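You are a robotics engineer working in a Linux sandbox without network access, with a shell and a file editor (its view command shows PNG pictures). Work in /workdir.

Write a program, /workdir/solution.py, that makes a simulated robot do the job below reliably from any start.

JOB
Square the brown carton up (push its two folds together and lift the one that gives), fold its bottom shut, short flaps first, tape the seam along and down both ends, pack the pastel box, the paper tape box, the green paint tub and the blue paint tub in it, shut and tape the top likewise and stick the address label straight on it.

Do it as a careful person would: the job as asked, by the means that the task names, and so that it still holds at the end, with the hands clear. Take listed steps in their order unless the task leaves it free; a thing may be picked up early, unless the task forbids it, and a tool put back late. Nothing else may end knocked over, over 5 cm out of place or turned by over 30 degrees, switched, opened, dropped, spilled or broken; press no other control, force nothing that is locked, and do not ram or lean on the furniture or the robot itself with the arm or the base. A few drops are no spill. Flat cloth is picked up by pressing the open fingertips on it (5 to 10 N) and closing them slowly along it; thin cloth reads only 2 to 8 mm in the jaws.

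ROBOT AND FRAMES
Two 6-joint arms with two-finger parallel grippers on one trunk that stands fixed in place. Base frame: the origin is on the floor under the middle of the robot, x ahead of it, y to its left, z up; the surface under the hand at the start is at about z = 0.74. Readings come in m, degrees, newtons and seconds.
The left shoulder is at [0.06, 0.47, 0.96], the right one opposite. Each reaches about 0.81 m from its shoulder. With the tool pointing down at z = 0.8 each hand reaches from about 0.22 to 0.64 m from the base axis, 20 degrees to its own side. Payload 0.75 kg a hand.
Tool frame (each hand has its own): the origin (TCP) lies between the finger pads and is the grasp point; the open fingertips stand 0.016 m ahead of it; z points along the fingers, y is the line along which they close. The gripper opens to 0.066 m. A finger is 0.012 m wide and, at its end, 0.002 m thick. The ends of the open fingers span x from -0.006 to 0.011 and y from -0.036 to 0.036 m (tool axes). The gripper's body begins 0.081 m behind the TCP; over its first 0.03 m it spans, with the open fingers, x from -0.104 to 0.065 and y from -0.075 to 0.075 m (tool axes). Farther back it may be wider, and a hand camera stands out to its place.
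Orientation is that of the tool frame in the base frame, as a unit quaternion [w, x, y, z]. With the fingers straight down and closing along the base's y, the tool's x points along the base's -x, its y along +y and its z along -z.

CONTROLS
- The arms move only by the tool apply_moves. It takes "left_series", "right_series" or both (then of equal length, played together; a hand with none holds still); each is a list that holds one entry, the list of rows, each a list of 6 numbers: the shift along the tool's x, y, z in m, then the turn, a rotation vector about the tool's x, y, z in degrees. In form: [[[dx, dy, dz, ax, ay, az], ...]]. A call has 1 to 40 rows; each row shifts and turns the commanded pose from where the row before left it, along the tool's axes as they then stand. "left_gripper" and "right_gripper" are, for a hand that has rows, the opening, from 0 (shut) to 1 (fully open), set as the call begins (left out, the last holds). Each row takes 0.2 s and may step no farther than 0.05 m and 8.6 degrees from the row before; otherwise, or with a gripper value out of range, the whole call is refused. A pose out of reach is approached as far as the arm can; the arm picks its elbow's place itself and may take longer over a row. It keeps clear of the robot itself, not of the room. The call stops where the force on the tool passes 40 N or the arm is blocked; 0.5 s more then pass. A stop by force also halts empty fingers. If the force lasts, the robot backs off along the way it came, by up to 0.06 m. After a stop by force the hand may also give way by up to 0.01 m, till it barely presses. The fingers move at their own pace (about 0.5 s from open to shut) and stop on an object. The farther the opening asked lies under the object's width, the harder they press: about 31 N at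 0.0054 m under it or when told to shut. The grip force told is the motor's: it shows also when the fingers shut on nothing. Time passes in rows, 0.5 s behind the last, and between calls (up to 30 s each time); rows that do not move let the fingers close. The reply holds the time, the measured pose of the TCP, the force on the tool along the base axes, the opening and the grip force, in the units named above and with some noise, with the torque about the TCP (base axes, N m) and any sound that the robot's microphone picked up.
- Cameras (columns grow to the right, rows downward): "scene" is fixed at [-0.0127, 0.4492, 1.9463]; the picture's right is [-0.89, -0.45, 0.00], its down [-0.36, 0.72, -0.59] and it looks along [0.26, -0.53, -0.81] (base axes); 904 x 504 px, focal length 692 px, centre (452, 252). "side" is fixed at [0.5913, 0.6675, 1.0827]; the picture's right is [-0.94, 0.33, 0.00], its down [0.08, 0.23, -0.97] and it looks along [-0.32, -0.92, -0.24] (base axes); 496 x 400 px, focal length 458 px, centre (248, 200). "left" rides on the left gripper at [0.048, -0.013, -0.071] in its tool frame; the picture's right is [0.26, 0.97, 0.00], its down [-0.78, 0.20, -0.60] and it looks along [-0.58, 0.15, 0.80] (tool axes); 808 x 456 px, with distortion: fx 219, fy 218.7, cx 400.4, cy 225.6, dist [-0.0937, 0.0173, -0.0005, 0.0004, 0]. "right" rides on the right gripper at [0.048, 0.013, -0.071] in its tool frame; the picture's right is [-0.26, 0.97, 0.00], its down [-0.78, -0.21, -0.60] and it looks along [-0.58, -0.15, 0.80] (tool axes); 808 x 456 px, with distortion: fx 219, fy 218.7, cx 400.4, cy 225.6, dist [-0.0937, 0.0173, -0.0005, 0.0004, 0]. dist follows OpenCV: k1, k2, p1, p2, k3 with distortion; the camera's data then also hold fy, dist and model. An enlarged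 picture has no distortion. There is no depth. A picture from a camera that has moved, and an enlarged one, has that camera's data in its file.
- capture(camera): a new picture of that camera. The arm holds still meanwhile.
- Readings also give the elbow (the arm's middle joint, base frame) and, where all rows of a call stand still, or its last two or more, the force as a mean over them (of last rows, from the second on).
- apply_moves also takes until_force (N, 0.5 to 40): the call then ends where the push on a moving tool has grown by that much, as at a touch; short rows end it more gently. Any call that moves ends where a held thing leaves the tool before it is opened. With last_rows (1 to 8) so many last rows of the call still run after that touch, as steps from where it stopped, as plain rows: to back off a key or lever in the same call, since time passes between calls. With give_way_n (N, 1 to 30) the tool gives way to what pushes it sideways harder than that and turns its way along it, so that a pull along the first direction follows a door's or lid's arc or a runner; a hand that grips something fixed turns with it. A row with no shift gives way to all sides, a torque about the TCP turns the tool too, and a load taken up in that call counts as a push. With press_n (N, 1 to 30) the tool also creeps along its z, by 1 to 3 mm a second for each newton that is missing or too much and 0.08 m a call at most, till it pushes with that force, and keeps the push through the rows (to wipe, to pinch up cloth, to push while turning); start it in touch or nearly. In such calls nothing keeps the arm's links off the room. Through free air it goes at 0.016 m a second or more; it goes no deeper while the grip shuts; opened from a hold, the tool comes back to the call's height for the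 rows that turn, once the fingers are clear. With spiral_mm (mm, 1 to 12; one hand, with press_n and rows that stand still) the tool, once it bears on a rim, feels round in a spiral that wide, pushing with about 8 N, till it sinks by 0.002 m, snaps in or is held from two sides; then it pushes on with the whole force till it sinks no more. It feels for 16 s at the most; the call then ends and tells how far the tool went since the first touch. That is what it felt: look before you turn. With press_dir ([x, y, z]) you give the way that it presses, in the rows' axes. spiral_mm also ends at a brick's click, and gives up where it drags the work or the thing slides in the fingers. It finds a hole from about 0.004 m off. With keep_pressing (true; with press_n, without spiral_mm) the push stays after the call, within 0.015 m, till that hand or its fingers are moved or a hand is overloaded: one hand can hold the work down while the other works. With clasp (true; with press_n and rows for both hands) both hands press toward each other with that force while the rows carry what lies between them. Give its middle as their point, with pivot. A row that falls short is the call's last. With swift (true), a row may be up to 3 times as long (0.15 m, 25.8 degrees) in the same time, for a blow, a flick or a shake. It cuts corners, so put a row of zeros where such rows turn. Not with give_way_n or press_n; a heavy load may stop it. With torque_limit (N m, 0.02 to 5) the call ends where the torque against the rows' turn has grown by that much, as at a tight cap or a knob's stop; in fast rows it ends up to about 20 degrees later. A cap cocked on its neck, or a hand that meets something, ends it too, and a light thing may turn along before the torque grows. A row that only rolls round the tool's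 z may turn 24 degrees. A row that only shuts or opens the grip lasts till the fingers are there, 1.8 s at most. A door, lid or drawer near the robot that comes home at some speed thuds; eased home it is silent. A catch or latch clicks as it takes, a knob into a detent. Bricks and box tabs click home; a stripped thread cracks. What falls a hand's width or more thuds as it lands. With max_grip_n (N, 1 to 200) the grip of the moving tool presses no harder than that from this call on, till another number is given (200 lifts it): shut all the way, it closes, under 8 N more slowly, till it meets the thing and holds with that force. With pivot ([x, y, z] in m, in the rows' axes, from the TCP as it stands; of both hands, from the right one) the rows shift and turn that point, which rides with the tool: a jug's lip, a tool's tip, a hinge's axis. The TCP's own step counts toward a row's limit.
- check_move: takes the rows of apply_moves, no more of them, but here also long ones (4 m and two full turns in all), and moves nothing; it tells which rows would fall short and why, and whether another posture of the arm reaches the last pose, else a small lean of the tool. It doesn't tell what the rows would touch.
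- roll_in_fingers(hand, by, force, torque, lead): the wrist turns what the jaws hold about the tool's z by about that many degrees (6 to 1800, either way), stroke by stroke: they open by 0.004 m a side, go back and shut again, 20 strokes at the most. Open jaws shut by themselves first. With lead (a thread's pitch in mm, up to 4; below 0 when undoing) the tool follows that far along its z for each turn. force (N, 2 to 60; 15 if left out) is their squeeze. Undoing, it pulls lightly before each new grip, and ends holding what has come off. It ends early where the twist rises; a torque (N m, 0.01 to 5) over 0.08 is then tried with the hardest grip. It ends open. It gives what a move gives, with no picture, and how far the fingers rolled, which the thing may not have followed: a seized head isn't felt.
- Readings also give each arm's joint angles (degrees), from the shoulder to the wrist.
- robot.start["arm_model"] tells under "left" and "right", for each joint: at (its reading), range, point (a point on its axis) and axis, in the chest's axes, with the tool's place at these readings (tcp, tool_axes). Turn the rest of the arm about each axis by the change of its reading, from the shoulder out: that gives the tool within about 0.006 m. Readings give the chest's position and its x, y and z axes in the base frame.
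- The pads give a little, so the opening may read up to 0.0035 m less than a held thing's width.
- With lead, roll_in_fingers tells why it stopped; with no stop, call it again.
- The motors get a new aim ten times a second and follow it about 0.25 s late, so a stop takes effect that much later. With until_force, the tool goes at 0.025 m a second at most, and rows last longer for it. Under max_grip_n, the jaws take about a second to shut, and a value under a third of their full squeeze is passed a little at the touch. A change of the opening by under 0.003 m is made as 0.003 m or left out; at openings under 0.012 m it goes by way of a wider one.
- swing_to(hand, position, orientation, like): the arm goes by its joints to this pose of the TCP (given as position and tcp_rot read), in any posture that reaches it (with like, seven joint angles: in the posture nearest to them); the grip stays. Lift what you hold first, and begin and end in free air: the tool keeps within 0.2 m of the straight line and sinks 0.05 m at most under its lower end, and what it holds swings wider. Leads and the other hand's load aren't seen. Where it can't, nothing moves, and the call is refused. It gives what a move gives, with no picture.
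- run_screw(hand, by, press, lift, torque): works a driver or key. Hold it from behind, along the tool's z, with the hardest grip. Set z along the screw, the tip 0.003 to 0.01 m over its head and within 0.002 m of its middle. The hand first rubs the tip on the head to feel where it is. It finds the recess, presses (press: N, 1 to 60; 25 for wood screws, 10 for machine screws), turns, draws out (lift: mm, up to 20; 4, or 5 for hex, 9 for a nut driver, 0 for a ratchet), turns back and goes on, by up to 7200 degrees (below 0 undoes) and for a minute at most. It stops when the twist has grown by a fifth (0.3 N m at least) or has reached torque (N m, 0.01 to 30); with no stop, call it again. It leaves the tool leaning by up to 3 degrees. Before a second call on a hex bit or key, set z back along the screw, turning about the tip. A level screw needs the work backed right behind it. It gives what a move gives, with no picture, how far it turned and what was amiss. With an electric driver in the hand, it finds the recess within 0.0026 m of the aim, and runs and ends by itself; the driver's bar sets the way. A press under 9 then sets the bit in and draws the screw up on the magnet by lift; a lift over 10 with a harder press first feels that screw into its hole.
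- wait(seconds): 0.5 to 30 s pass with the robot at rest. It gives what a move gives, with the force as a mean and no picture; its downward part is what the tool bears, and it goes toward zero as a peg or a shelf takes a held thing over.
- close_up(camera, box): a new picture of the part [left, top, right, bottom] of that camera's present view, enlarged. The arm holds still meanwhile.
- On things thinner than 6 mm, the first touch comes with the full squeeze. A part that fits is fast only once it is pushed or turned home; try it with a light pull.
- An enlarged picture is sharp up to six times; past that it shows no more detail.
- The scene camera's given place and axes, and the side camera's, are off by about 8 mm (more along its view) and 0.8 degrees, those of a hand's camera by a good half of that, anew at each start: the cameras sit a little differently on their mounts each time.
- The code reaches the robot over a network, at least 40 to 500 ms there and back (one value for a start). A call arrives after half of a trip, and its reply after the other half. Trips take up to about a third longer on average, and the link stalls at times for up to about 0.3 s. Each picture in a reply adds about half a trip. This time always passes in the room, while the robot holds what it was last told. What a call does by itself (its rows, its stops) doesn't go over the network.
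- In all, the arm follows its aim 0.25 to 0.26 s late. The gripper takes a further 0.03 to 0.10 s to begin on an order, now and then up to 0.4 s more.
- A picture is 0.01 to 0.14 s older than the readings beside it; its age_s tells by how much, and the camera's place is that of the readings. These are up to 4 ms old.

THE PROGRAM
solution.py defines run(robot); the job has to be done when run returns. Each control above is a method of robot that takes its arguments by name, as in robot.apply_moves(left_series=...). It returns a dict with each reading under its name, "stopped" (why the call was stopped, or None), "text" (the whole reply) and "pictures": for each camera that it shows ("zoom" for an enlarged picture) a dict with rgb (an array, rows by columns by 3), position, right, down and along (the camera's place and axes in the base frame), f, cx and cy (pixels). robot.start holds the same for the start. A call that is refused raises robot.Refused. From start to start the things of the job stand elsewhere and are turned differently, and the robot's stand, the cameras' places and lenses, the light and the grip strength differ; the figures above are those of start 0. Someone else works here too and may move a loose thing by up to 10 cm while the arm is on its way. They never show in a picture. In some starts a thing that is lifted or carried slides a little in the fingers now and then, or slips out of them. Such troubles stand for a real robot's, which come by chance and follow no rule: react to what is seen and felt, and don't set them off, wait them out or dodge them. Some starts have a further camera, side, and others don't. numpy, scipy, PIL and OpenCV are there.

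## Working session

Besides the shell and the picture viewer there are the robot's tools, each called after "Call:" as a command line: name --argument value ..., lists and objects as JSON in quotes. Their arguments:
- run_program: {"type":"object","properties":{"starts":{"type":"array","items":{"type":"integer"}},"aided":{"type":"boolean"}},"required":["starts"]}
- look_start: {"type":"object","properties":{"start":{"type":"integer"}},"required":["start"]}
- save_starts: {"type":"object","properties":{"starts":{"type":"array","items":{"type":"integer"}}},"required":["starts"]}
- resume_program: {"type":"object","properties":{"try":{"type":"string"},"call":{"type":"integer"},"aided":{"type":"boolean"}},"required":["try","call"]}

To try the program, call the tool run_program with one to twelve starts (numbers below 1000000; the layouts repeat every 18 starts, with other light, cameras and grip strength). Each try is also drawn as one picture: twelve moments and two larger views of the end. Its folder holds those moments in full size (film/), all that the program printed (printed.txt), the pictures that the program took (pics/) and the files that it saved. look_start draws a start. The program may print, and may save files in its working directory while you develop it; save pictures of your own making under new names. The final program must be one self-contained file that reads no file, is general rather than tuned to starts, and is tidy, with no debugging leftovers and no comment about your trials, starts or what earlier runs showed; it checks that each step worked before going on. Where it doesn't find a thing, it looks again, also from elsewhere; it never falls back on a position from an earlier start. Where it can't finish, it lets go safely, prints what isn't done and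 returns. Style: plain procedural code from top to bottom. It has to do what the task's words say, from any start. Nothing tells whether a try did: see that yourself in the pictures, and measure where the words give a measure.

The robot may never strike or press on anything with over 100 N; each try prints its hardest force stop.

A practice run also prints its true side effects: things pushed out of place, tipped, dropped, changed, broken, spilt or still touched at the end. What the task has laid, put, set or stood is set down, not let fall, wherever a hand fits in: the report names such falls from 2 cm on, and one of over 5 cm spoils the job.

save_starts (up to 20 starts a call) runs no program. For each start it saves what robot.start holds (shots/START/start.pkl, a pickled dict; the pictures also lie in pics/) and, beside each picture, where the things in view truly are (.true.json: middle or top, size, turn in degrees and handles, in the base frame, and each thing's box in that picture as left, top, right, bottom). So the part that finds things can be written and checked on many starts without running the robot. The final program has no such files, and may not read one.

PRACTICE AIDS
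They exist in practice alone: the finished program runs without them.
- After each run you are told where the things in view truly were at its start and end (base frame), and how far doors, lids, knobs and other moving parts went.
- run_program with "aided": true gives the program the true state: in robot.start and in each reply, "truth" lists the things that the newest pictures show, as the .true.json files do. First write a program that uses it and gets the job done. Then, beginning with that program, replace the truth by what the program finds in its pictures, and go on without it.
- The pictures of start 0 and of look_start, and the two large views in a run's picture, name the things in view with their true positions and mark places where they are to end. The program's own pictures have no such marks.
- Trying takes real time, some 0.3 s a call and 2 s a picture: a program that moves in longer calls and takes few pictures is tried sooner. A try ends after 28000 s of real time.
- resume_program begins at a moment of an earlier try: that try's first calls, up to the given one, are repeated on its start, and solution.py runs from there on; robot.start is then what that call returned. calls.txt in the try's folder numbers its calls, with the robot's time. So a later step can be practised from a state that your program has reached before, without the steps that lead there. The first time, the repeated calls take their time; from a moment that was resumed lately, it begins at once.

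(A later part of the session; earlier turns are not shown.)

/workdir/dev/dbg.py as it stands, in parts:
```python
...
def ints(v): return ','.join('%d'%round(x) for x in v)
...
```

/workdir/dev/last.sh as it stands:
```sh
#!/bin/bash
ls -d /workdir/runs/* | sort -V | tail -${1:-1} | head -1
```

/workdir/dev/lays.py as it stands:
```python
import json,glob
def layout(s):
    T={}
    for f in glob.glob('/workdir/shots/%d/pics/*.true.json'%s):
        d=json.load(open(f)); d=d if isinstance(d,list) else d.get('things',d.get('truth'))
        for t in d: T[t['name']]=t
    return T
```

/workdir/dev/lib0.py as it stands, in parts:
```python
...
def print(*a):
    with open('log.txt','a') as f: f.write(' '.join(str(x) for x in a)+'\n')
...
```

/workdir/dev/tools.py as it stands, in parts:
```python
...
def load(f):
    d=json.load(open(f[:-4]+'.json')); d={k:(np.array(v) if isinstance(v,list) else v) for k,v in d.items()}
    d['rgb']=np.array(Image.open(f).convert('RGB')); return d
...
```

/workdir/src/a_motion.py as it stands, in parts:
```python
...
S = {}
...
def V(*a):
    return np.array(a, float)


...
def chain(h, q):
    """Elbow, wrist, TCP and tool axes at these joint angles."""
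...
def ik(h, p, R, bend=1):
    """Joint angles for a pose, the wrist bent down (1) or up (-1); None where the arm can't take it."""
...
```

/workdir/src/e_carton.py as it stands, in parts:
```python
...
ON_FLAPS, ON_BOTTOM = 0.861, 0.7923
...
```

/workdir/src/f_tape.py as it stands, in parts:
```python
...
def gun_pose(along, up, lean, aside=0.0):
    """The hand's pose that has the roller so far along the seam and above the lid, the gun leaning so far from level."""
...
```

```bash
cd /workdir; cat src/g_pack.py dev/dbg.py dev/z.sh
```

```text
# ------------------------------------------------------------------ packing

# Each thing's place in the carton: along and across the seam, the height that it stands on, and the hand's tilt.
PACKING = {
    'pastel box': (0.059, 0.016, 0.750, 22),
    'paper tape box': (-0.002, 0.016, 0.7436, 0),
    'green paint tub': (-0.002, 0.040, 0.7736, 0),
    'blue paint tub': (-0.002, -0.008, 0.7736, 0),
}


def lower_in(name):
    """Set what the right hand holds into the carton. False if it was lost on the way."""
    c, yaw, u, v = frame()
    (_, width, height, _), (along, across, base, tilt) = GOODS[name], PACKING[name]
    R, point = rot(v, -tilt) @ aim(yaw + 90, 10), c + along * u + across * v
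    low = base + (height - BITE) * cs(tilt)[0] + width / 2 * cs(tilt)[1]
    at = lambda z: put(V(*point[:2], z), R)
    rise('right', 0.98)
    swing('right', at(0.97))
    go('right', at(low + 0.1))
    settle('right')
    if not holds('right', width):
        return False
    go('right', at(low + 0.02), step=0.012)
    go('right', at(low), step=0.004)
    go('right', grip=width + 0.008, hold=2)
    go('right', at(low + 0.02), step=0.007)
    go('right', at(0.97), step=0.015)
    S['seen', name] = V(*point[:2], yaw + 90)
    return True


def pack(name):
    for attempt in range(6):
        if find('right', name, STAND, attempt):
            way = 90 + wrap(S['seen', name][2] - 90, 180) if 'box' in name else 90
            if grasp('right', name, STAND, aim(way, 10)) and lower_in(name):
                return
    raise Failed('the %s could not be packed' % name)


def pack_all():
    rest('left')
    for name in PACKING:
        pack(name)
    S['long'] = find_carton(0, S['long']).min()


# ---------------------------------------------------------------- the label

def take_label():
    """Pinch the end that stands out over the feeder and draw the label off. Gives the hand's axes in the label's."""
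    for attempt in range(5):
        rise('left', 1.0)
        for _ in range(2):
            x, y, yaw = S['seen', 'address label']
            seen = spot([look_at('left', V(x, y, 0.815) - 0.02 * axes(yaw + 90)[0], 0.13, yaw + 90 - 15 * attempt, 25)], 'address label')
        if not seen:
            survey(['address label'], attempt)
            continue
        x, y, yaw = S['seen', 'address label']
        w = axes(yaw + 90)[0]
        askew = np.clip(-108 - yaw, -20, 12)
        R, end = rot(Z, yaw + 90) @ rot(Y, 22) @ aim(askew, 90, 90), V(x, y, 0.815) - 0.029 * w
        back = -0.04 * axes(yaw + 90 + askew)[0]
        swing('left', put(end + back + 0.13 * Z, R), grip=0.03)
        go('left', put(end + back + 0.005 * Z, R))
        settle('left')
        go('left', put(end, R), step=0.008)
        go('left', grip=0, hold=3, max_grip_n=200)
        go('left', put(end - 0.03 * w + 0.005 * Z, R), put(end - 0.07 * w + 0.02 * Z, R), step=0.005)
        go('left', put(end - 0.08 * w + 0.15 * Z, R), step=0.015)
        if S['gap', 'left'] > 0.0002:
            return rot(Y, 28) @ aim(askew, 90, 90)
    raise Failed('the address label could not be taken')


def dab(point, R):
    go('right', put(point + 0.012 * Z, R, LOW))
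    go('right', put(point, R, LOW), step=0.004)
    S['push', 'right'] = -6 * Z
    go('right', hold=2)


def ease_off():
    S['push', 'right'] = 0 * Z
    shift('right', 0.012 * Z, step=0.006)


def stick_label():
    """Lay the label's free end on the lid beside the seam, hold that down, let go and press the rest."""
    held = take_label()
    c, yaw, u, v = frame()
    middle, R, press = c + LID * Z + 0.03 * u + 0.035 * v, rot(Z, yaw) @ held, aim(yaw + 90, 15)
    at = lambda up, back=0.0: put(middle + (0.045 - back - np.sqrt(0.074 ** 2 - (1.1 * up) ** 2)) * u + up * Z, R)
    swing('left', (at(0.045)[0] + 0.05 * Z, R))
    go('left', (at(0.045)[0] + 0.012 * Z, R))
    settle('left')
    go('left', *[at(up) for up in (0.04, 0.025, 0.012, 0.005)], step=0.004)
    swing('right', put(middle + 0.03 * u + 0.08 * Z, press, LOW), grip=0)
    settle('right')
    dab(middle + 0.03 * u, press)
    go('left', at(0.008), grip=0.008, hold=2)
    go('left', at(0.008, 0.03), step=0.005)
    go('left', (at(0.008, 0.05)[0] + 0.08 * Z, R))
    ease_off()
    for along in (0.005, -0.02, -0.037):
        dab(middle + along * u, press)
        ease_off()

# ---- development only
import pickle,base64,zlib,builtins,time
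def log(*a):
    with open('log.txt','a') as f: f.write(' '.join(str(x) for x in a)+'\n')
def ints(v): return ','.join('%d'%round(x) for x in v)
_call=call; _begin=begin; _send=send
def call(name,**k):
    r=_call(name,**k); S['n']=S.get('n',0)+1; S['t']=r.get('time_s',S.get('t',0))
    if r.get('truth'):
        S['truth']={t['name']:t for t in r['truth']}
    ex=[l[:110] for l in r['text'].split('\n') if (l.startswith('heard') and not (S.get('mute') and set(l[6:].replace(',',' ').split())<={'rip'})) or 'out of reach' in l or 'would meet' in l]
    if r.get('stopped') or ex: log('%4d >>'%S['n'],name,(r.get('stopped') or '')[:100],*ex)
    return r
def begin(robot):
    if RESUME:
        S.update(pickle.loads(zlib.decompress(base64.b64decode(RESUME)))); S['robot']=robot
        for h in HANDS: S.setdefault(('push',h),np.zeros(3))
        if ('order','left') in S: return
        old=dict(S); _begin(robot); S.update({k:old[k] for k in old if k in('n','truth','boxyaw') or k[0]=='cam'})
        S['offset','left']=V(-1.2,-0.2,-0.2,2.6,1.8,-4.2); S['offset','right']=V(-0.9,0.5,-0.3,2.3,0.3,-3.0)
        wait(0.5); relax(*HANDS); return
    _begin(robot)
    S['truth']={t['name']:t for t in robot.start.get('truth',[])}
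    for c in ('scene','side'):
        if c in robot.start['pictures']: S['cam',c]={k:v for k,v in robot.start['pictures'][c].items() if k!='rgb'}
def show(tag='',hs=HANDS):
    for h in ([hs] if isinstance(hs,str) else hs):
        log('%4d %s %s %s lag %s F %s g %.1f q %s'%(S['n'],tag,h[0],ints(S['at',h][0]*1000),ints(lag(h)*1000),ints(S['force',h]),S['gap',h]*1000,ints(joints(h))))
def mark(name):
    pickle.dump({k:v for k,v in S.items() if k!='robot'},open('ck_%s.pkl'%name,'wb')); log('MARK',name,S['n'],'t %d'%S.get('t',0))
def _project(pic,P):
    d=np.array(P)-pic['position']; return pic['f']*(d@pic['right'])/(d@pic['along'])+pic['cx'],pic['f']*(d@pic['down'])/(d@pic['along'])+pic['cy']
def peek(cam,P=None,size=0.3):
    if P is None: return call('capture',camera=cam)
    c=S['cam',cam]; u,v=_project(c,P); d=np.linalg.norm(np.array(P)-c['position']); s=c['f']*size/d/2
    H,W=int(c['cy']*2),int(c['cx']*2); sx=s*W/H
    return call('close_up',camera=cam,box=[int(max(0,u-sx)),int(max(0,v-s)),int(min(W,u+sx)),int(min(H,v+s))])
def now(n): return S['truth'].get('brown carton '+n,{}).get('now')
def true_shear():
    for n in ('left wall','right wall'):
        if now(n) is not None: return now(n)
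    return 180-now('back wall') if now('back wall') is not None else -1
def true_box():
    T=S['truth']; g=lambda n:V(*T['brown carton'+n]['centre']) if 'brown carton'+n in T else None
    yaw=T['brown carton']['yaw'] if 'brown carton' in T else S.get('boxyaw',0); S['boxyaw']=yaw
    l,r,f,b=g(' left wall'),g(' right wall'),g(''),g(' back wall')
    if l is not None and r is not None: return (l+r)/2,heading(r-l)
    if f is not None and b is not None: return (f+b)/2,yaw
    return None,yaw
def tell(tag=''):
    if not S.get('truth'): return
    c,yaw=true_box(); T=S['truth']; o=[]
    for e,m in (('bottom','B'),('top','T')):
        o.append(m+' '+' '.join('%s%s'%(s[0],'?' if now(s+' '+e+' flap') is None else '%d'%round(now(s+' '+e+' flap'))) for s in ('left','right','front','back')))
    log('       B',tag,'?' if c is None else ints(c*1000),'yaw %.0f'%yaw,'tilt',T.get('brown carton',{}).get('tilt'),'lw %.1f'%true_shear(),'|',' | '.join(o))
def tell_of(*keys):
    for n,t in S.get('truth',{}).items():
        if any(k in n for k in keys) and 'centre' in t: log('       T',n,ints(V(*t['centre'])*1000),'yaw',t.get('yaw'),'tilt',t.get('tilt'),t.get('foot_top_z'))
TRUE={'tape gun':'blue tape gun','flat carton':'brown carton'}
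_match=match
def match(pics,name,base,low,high,yaws,cell):
    r=_match(pics,name,base,low,high,yaws,cell); t=S.get('truth',{}).get(TRUE.get(name,name))
    if (cell<0.002 or high[0]-low[0]>0.3) and not (S.get('mute') and r[0]>1.5*TOPS[name][4] and name!='tape gun'):
        log('%4d   match'%S['n'],name,'%.2f'%r[0],ints(r[1]*V(1000,1000,1)),'' if not t else 'err '+ints(np.r_[1000*(r[1][:2]-t['centre'][:2]),wrap(r[1][2]-t['yaw'],180)*(len(yaws)>1)]))
    return r
_fit=fit
def fit(pics,model,x,spread,kind,reaches):
    r=_fit(pics,model,x,spread,kind,reaches); S['fit']=r
    if len(x)<20 and not S.get('quiet'): log('%4d   fit'%S['n'],'%.2f'%r[1],ints(r[0][:2]*1000),' '.join('%.1f'%a for a in r[0][2:]))
    S['lastfit']=None; LAST[:]=[pics,model(r[0]),kind]
    return r
LAST=[]
def overlay(tag):
    pics,parts,kind=LAST; ims=[]
    for p in pics[:4]:
        im=np.clip(p['rgb'],0,255).astype(np.uint8).copy(); im[p['free']==0]//=2
        pts=project(p,np.vstack([k[0] for k in parts])); w,at,out,n=edges(p,parts,kind,3)
        lo,hi=np.clip(pts.min(0)-20,0,im.shape[1::-1]).astype(int),np.clip(pts.max(0)+20,0,im.shape[1::-1]).astype(int)
        if (hi-lo).min()<10: continue
        k=min(400/(hi-lo)[0],290/(hi-lo)[1]); im=cv2.resize(im[lo[1]:hi[1],lo[0]:hi[0]],None,fx=k,fy=k)
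        for a in (pts-lo+0.5)*k: cv2.circle(im,(int(a[0]),int(a[1])),0,(0,0,255),-1)
        for a in (at-lo+0.5)*k: cv2.circle(im,(int(a[0]),int(a[1])),1,(255,0,0),-1)
        ims.append(np.pad(im[:290,:400],((0,290-min(290,im.shape[0])),(0,400-min(400,im.shape[1])),(0,0))))
    if ims: cv2.imwrite('fit_%04d_%s.png'%(S['n'],tag),np.hstack(ims)[...,::-1])
def traced(*names):
    for n in names:
        def make(n,f):
            def g(*a,**k):
                r=f(*a,**k); log('%4d'%S['n'],n,*[x if isinstance(x,str) else np.round(x,3).tolist() for x in a if not isinstance(x,(dict,list,tuple))],'->',r if not isinstance(r,(tuple,np.ndarray)) else [x if isinstance(x,str) else np.round(x,3).tolist() for x in r]); return r
            return g
        globals()[n]=make(n,globals()[n])
def guarded(f):
    def run(robot):
        import traceback
        try: f(robot)
        except Exception: log(traceback.format_exc()[-600:])
        log('END call',S.get('n'),'t %d'%S.get('t',0))
    return run
def inhand():
    p,Rt=S['at','right']; t=S['truth'].get('blue tape gun')
    if t: log('       gun in tool',ints(Rt.T@(V(*t['centre'])-p)*1000),'tilt',t['tilt'],t['foot_top_z'])
def after(name,f):
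    g=globals()[name]
    def w(*a,**k):
        r=g(*a,**k); f(r,*a); return r
    globals()[name]=w
#!/bin/bash
# z.sh n cols [pattern] : montage of the last n pictures of the last run, cells 400 px wide
R=$(/workdir/dev/last.sh); python3 - "$1" "$2" $(ls $R/pics/*${3:-zoom}*.png | grep -v /000_) <<'P'
import sys
from PIL import Image, ImageDraw
n,cols=int(sys.argv[1]),int(sys.argv[2]); fs=sys.argv[3:][-n:]; W,H=400,290
M=Image.new('RGB',(W*cols,H*((len(fs)+cols-1)//cols)))
for k,f in enumerate(fs):
    im=Image.open(f).convert('RGB'); im.thumbnail((W,H),Image.LANCZOS); d=ImageDraw.Draw(im); d.rectangle([0,0,60,11],fill='black'); d.text((2,0),f.split('/')[-1][:-4],fill='yellow'); M.paste(im,(k%cols*W,k//cols*H))
M.save('/workdir/pics/a.png')
P
```

```bash
cd /workdir; ls runs/083_start8 runs/083_start8/film; ls runs/083_start7/pics | tail -15; tail -30 runs/083_start8/log.txt; ls runs/083_start8/pics | tail -8
```

```text
runs/083_start8:
calls.txt
ck_1.pkl
ck_2.pkl
ck_3.pkl
ck_4.pkl
ck_5.pkl
film
film.png
log.txt
pics
printed.txt
solution.py

runs/083_start8/film:
00_0s.png
01_34s.png
02_91s.png
03_127s.png
04_181s.png
05_259s.png
06_365s.png
07_508s.png
08_612s.png
09_696s.png
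10_803s.png
11_932s.png
411_right.png
414_right.json
414_right.png
430_right.json
430_right.png
433_right.json
433_right.png
435_right.json
435_right.png
437_right.json
437_right.png
439_right.json
439_right.png
441_right.json
441_right.png
 260   match tape gun 0.54 418,-498,5 err -2,-4,-3
 262   match tape gun 0.68 418,-498,9 err -2,-4,1
 268   fit 0.75 -59,-15 -0.0 51.4
 268 see_hang -> True
 271   fit 0.65 320,-124 -13.9 87.6 54.7 49.7
 271 find_carton 95 52 -> [54.707, 49.705]
 284 touch_wall [0.108, 0.103, 0.098, 0.093, 0.088, 0.083] -0.045 110 -> 0.08299999999999998
 299 >> apply_moves  heard: snap, rip
 299 touch_wall [-0.106, -0.102, -0.098, -0.094, -0.09] -0.02 36 -> -0.102
 301 >> apply_moves  heard: snap
 306 >> apply_moves stopped in row 8 (right hand): the arm was blocked (upper arm on something outside); the commanded p
 309 lay_tape -> [1, 11, 1]
       B taped 322,-120,861 yaw -14 tilt 90 lw 87.3 | B l90 r92 f90 b90 | T l? r? f? b1
       gun in tool 45,-17,51 tilt 88 [0.949, 1.28]
 310 >> apply_moves stopped in row 4 (right hand): the arm was blocked (upper arm on something outside); the commanded p
solution.py", line 1288, in tape_seam
    lay_gun()
    ~~~~~~~^^
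  File "solution.py", line 1527, in w
    r=g(*a,**k); f(r,*a); return r
  File "solution.py", line 1202, in lay_gun
    go('right', (p + 0.01 * Z, R), step=0.015)
    ~~^^^^^^^^^^^^^^^^^^^^^^^^^^^^^^^^^^^^^^^^
  File "solution.py", line 247, in go
    return move({h: list(way) or [(None, None)]}, grip={} if grip is None else {h: grip}, **options)
  File "solution.py", line 241, in move
    raise Failed('the %s arm has no way to %s' % (h, np.round(p + d, 3)))
<run_path>.Failed: the right arm has no way to [ 0.419 -0.511  0.907]

END call 313 t 931
307_right.json
307_right.png
313_right.json
313_right.png
315_left.json
315_left.png
316_scene.json
316_scene.png
```

View /workdir/runs/083_start8/film/11_932s.png

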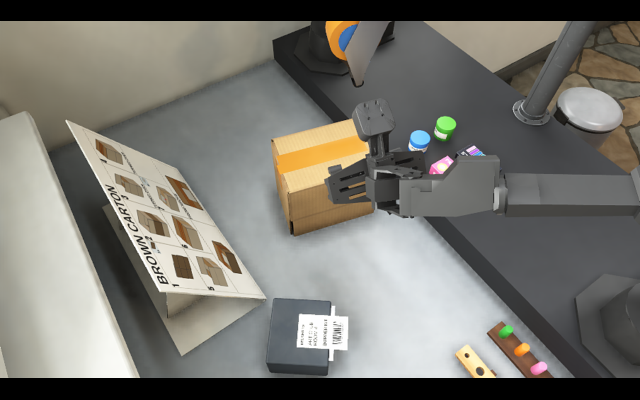

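```bash
cd /workdir; cat runs/083_start8/printed.txt | tail -20; sed -n '300,325p' runs/083_start8/calls.txt | cut -c1-260
```

```text
300 904.5 s apply_moves
301 907.6 s apply_moves
302 911.2 s apply_moves
303 914.0 s apply_moves
304 917.4 s apply_moves
305 919.5 s apply_moves
306 922.0 s apply_moves
307 923.5 s wait
308 924.7 s swing_to
309 925.8 s swing_to
310 927.6 s apply_moves
311 929.0 s wait
312 930.1 s swing_to
313 931.3 s swing_to
```

```bash
cd /workdir; cat dev/kin1.py | head -40; cat dev/mock.py; cat dev/t21.py
```

```text
import glob
for _f in sorted(glob.glob('/workdir/src/*.py')): exec(compile(open(_f).read(),_f,'exec'))
for _h in HANDS: S['offset',_h],S['trim',_h],S['load',_h],S['mount',_h]=np.zeros(6),np.zeros(6),0.0,np.zeros(6)
for _h in HANDS: S['push',_h]=np.zeros(3)
np.set_printoptions(suppress=True,linewidth=200)
def ints(v): return 'None' if v is None else ','.join('%d'%round(x) for x in v)
"""kinematic dry run of the steps: reach margins, joint-limit margins, wrist singularity, clearances"""
exec(open('/workdir/dev/kin1.py').read())
import sys
sys.path.insert(0,'/workdir/dev')
REC=[]
def _sync(h): S['at',h]=goal(h); S['read',h]=S['goal',h]-S['offset',h]
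def drive(paths,grip={},hold=0,**o):
    for h,g in grip.items(): S['gap',h]=g
    for h,path in paths.items():
        for q in path:
            REC.append((h,q,S['gap',h],np.abs(q-S['goal',h]).max(),[f.name for f in __import__('traceback').extract_stack()][1:-1])); S['goal',h]=q
        _sync(h)
def swing_joints(h,q):
    REC.append((h,q,S['gap',h],99,['JOINTS'])); S['goal',h]=q; _sync(h); return dict(stopped=None)
def wait(s): pass
def picture(n): return None
def holds(h,w): return True
def spot(*a,**k): return True
def see_hang(): S['hang']=HANG; return True
def find_carton(short,long,hands=HANDS):
    look_round(frame()[0],0,hands); return V(long,long)
HANG=(V(-0.06,-0.015,-0.005),51)
def reset():
    REC.clear(); S['heard']=[]
    for h in HANDS:
        S['goal',h]=ik(h,V(0.3,0.36*SIDE[h],1.05),aim(-20*SIDE[h])); _sync(h); S['gap',h]=OPEN
BODY=np.array([V(x,y,z) for x,z in((0.045,-0.055),(0.065,-0.06),(0.065,-0.085)) for y in(-0.021,0.034)]+[V(-0.104,y,-0.095) for y in(-0.021,0.021)]+[V(x,y,z) for x in(-0.035,0.02) for y in(-0.075,0.075) for z in(-0.081,-0.11)]+[V(0.035*cs(a)[0],0.035*cs(a)[1],z) for a in range(0,360,90) for z in(-0.15,-0.2)])
def hand_points(h,q,gap):
    p,R=fk(h,q); return np.vstack([finger(-1,gap)[::3],finger(1,gap)[::3],BODY])@R.T+p
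def report(tag,blocks={}):
    o=[]
    for h in HANDS:
        r=[x for x in REC if x[0]==h]
        if not r: continue
        Q=np.array([x[1] for x in r]); st=np.array([stretch(h,*fk(h,q)) for q in Q]); lim=np.minimum(Q-LIMITS[:,0],LIMITS[:,1]-Q)
        k=np.unravel_index(lim.argmin(),lim.shape); jump=max(x[3] for x in r)
        s='%s str %d lim q%d %d q5 %d jump %d'%(h[0],st.max()*1000,k[1]+1,lim.min(),np.abs(Q[:,4]).min(),jump)
        P=np.vstack([hand_points(h,x[1],x[2]) for x in r])
        s+=' z %d'%(P[:,2].min()*1000)
        for n,(at,l,w,top) in dict(blocks,stand=(V(0,0,0),0.34,1.2,STAND)).items():
            x,y,z=((P-V(*at[:2],0))@rot(Z,at[2])).T; d=np.maximum(oblong(x,y,l,w),z-top).min()
            if d<0.02: s+=' %s %d'%(n,d*1000)
        o.append(s)
    print('%-14s'%tag,' | '.join(o)); REC.clear()
def trial(tag,f,*a,blocks={}):
    try: f(*a)
    except Failed as e:
        import traceback; print('%-14s'%tag,'FAILED',e,[fr.name+':%d'%fr.lineno for fr in traceback.extract_tb(e.__traceback__)][1:3]); REC.clear(); return False
    report(tag,blocks); return True
exec(open('/workdir/dev/mock.py').read())
from lays import layout
LAB=[V(*layout(s)['address label']['centre'][:2],layout(s)['address label']['yaw']) for s in range(18)]
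B={'kit':(V(0.4,0.37,0),0.5,0.4,0.787),'pil':(V(0.6,0.38,0),0.2,0.4,0.815),'gun':(V(0.41,-0.49,10),0.31,0.13,0.795)}
for k,l in enumerate(LAB):
    B['f%d'%k]=(l+0.038*axes(l[2])[1],0.12,0.118,0.815); B['l%d'%k]=(l,0.06,0.09,0.816)
for a,b in [(WORK[ON_FLAPS],WORK[ON_BOTTOM])]:
    WORK[ON_FLAPS],WORK[ON_BOTTOM]=V(*a),V(*b); reset(); print(a,b)
    T=lambda f,*a,**k:trial(f.__name__,f,*a,blocks=k.get('B',B)); NG={k:v for k,v in B.items() if k!='gun'}
    T(push_folds,V(0.32,-0.13,TABLE),-90,2,0); look_round(V(0.32,-0.17,0.79),0)
    T(stand_up,V(0.32,-0.13,TABLE),-90,78); T(find_carton,0,0); T(fold_short); T(find_carton,0,0); T(bring_carton,0,0); T(fold_long,0); T(find_carton,0,0)
    S['seen','tape gun']=V(0.41,-0.55,10); T(take_gun,B=NG); T(find_carton,95,52,('left',)); T(lay_tape); T(lay_gun,B=NG); T(find_carton,0,0)
    T(flip); T(find_carton,0,0); T(splay); T(find_carton,0,0); rest('left')
    for n in PACKING: S['seen',n]=V(*GOODS[n][3],90); T(pack,n)
    T(find_carton,0,0); T(fold_short); T(find_carton,0,0); T(fold_long,-47); T(find_carton,0,0); T(take_gun,B=NG); T(find_carton,95,52,('left',)); T(lay_tape); T(lay_gun,B=NG); T(find_carton,0,0)
    if 1:
      for k,l in enumerate(LAB):
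        find_carton(0,0); REC.clear(); S['seen','address label']=l; _d=drive
        def drive(paths,grip={},**o): _d(paths,{h:max(g,0.0004) for h,g in grip.items()})
        trial('label %d'%k,stick_label,blocks={'kit':B['kit'],'pil':B['pil'],'f':B['f%d'%k],'box':(b,0.207,0.147,0.838)}); drive=_d
```

View /workdir/runs/083_start8/film.png

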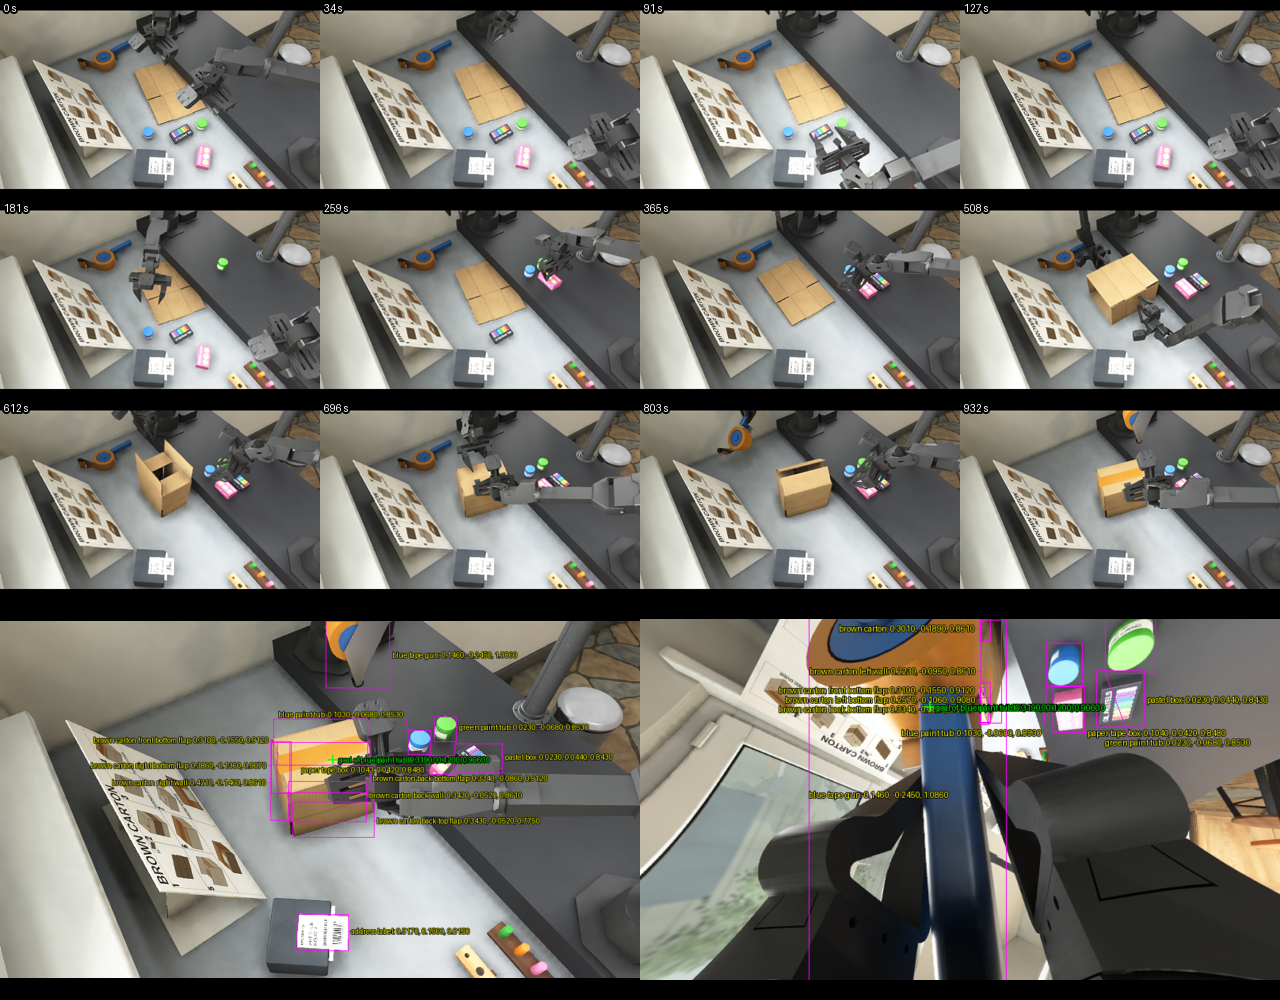

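```bash
cd /workdir; cat > dev/t22.py <<'E'
exec(open('/workdir/dev/mock.py').read())
import json,pickle
S['level']=ON_FLAPS; S['seen','carton']=V(0.32,-0.124,-13.9); S['hang']=(V(-0.059,-0.015,0),51.4)
for a in [(-0.135,0.01,42),(-0.102,-0.045,46),(-0.15,-0.04,46),(-0.15,0.05,46),(-0.125,0.065,53,-0.09),(-0.11,0.075,57,-0.14),(-0.1,0.08,60,-0.18),(-0.15,0.05,62),(0,0.08,70,0),(0.05,0.08,70,-0.1),(0.05,0.08,70,-0.2)]:
    p,R=gun_pose(*a)
    for b in(1,-1):
        q=ik('right',p,R,b)
        if q is not None: print(a,b,ints(p*1000),ints(q),'elbow',ints(chain('right',q)[0]*1000),'wrist',ints(chain('right',q)[1]*1000))
# the wall's foot in the scene picture
c=json.load(open('/workdir/runs/083_start8/pics/316_scene.json')); print(c)
E
python3 dev/t22.py
```

```text
(-0.135, 0.01, 42) 1 68,-62,1084 113,-2,106,-61,74,36 elbow 40,-422,1262 wrist -75,-155,1189
(-0.135, 0.01, 42) -1 68,-62,1084 113,-2,106,119,-74,-144 elbow 40,-422,1262 wrist -75,-155,1189
(-0.102, -0.045, 46) 1 111,-72,1038 106,-4,117,-62,62,42 elbow 50,-435,1264 wrist -24,-167,1150
(-0.102, -0.045, 46) -1 111,-72,1038 106,-4,117,118,-62,-138 elbow 50,-435,1264 wrist -24,-167,1150
(-0.15, -0.04, 46) 1 64,-61,1043 113,0,111,-60,69,44 elbow 37,-415,1260 wrist -71,-156,1155
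(-0.15, -0.04, 46) -1 64,-61,1043 113,0,111,120,-69,-136 elbow 37,-415,1260 wrist -71,-156,1155
(-0.15, 0.05, 46) 1 64,-61,1133 113,-4,97,-56,78,29 elbow 44,-432,1263 wrist -71,-156,1245
(-0.15, 0.05, 46) -1 64,-61,1133 113,-4,97,124,-78,-151 elbow 44,-432,1263 wrist -71,-156,1245
(-0.125, 0.065, 53, -0.09) 1 88,-159,1160 114,-24,109,-50,81,26 elbow 87,-531,1259 wrist -33,-258,1285
(-0.125, 0.065, 53, -0.09) -1 88,-159,1160 114,-24,109,130,-81,-154 elbow 87,-531,1259 wrist -33,-258,1285
(-0.11, 0.075, 57, -0.14) 1 103,-214,1176 114,-35,112,-46,86,23 elbow 110,-582,1240 wrist -10,-315,1307
(-0.11, 0.075, 57, -0.14) -1 103,-214,1176 114,-35,112,134,-86,-157 elbow 110,-582,1240 wrist -10,-315,1307
(-0.1, 0.08, 60, -0.18) 1 113,-258,1185 116,-43,114,-44,91,21 elbow 130,-615,1220 wrist 7,-360,1320
(-0.1, 0.08, 60, -0.18) -1 113,-258,1185 116,-43,114,136,-91,-159 elbow 130,-615,1220 wrist 7,-360,1320
(-0.15, 0.05, 62) 1 114,-73,1157 99,-12,96,-39,69,19 elbow 60,-471,1266 wrist 13,-176,1295
(-0.15, 0.05, 62) -1 114,-73,1157 99,-12,96,141,-69,-161 elbow 60,-471,1266 wrist 13,-176,1295
(0, 0.08, 70, 0) 1 286,-116,1194 60,-12,88,-5,62,-23 elbow 57,-474,1266 wrist 204,-224,1341
(0.05, 0.08, 70, -0.1) 1 311,-225,1194 39,-25,99,10,65,-45 elbow 5,-515,1258 wrist 229,-333,1341
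(0.05, 0.08, 70, -0.1) -1 311,-225,1194 39,-25,99,-170,-65,135 elbow 5,-515,1258 wrist 229,-333,1341
(0.05, 0.08, 70, -0.2) 1 287,-322,1194 15,-37,106,25,76,-66 elbow -66,-505,1236 wrist 205,-430,1341
(0.05, 0.08, 70, -0.2) -1 287,-322,1194 15,-37,106,-155,-76,114 elbow -66,-505,1236 wrist 205,-430,1341
{'position': [0.6593, 0.351, 1.5967], 'right': [-0.8376, 0.5463, 0.0], 'down': [0.4489, 0.6882, -0.57], 'along': [-0.3114, -0.4774, -0.8217], 'f': 610.2, 'cx': 452.0, 'cy': 252.0, 'age_s': 0.076}
```

View /workdir/runs/083_start8/pics/316_scene.png

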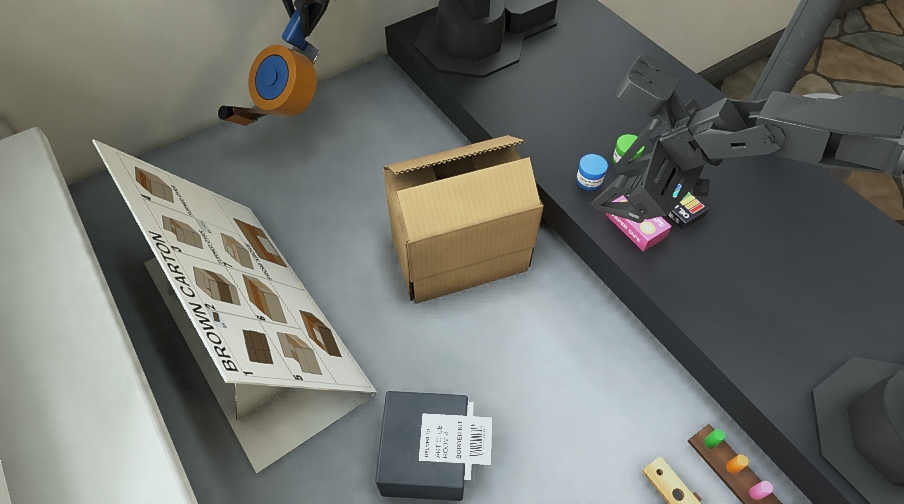

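```bash
cd /workdir; cat > dev/t23.py <<'E'
import json,numpy as np,glob
from PIL import Image, ImageDraw
c=json.load(open('/workdir/runs/083_start8/pics/316_scene.json'))
def back(c,u,v,z):
    d=np.array(c['along'])+np.array(c['right'])*(u-c['cx'])/c['f']+np.array(c['down'])*(v-c['cy'])/c['f']; p=np.array(c['position']); return (p+d*(z-p[2])/d[2]).round(3)
for u,v,z in((70,185,.74),(388,55,.74),(220,122,.74),(386,26,.833)): print(back(c,u,v,z))
ds=sorted(glob.glob('/workdir/shots/*'),key=lambda s:int(s.split('/')[-1]))
print([d.split('/')[-1] for d in ds])
M=Image.new('RGB',(1500,6*280))
for k,d in enumerate(ds[:18]):
    f=glob.glob(d+'/pics/*scene.png')[0]; im=Image.open(f).convert('RGB').resize((500,279)); c=json.load(open(f[:-3]+'json'))
    dr=ImageDraw.Draw(im); dr.text((2,2),d.split('/')[-1],fill='red')
    def pr(P):
        e=np.array(P)-c['position']; return ((c['f']*(e@c['right'])/(e@c['along'])+c['cx'])*500/904,(c['f']*(e@c['down'])/(e@c['along'])+c['cy'])*500/904)
    dr.line([pr((0.17,-0.66,.74)),pr((0.75,-0.66,.74))],fill='red'); dr.line([pr((0.17,0.66,.74)),pr((0.75,0.66,.74))],fill='red')
    M.paste(im,(k%3*500,k//3*280))
M.save('/workdir/pics/a.png')
E
python3 dev/t23.py
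```

```text
[ 0.844 -0.659  0.74 ]
[ 0.164 -0.666  0.74 ]
[ 0.551 -0.667  0.74 ]
[ 0.175 -0.639  0.833]
['0', '1', '2', '3', '4', '5', '6', '7', '8', '9', '10', '11', '12', '13', '14', '15', '16', '17']
```

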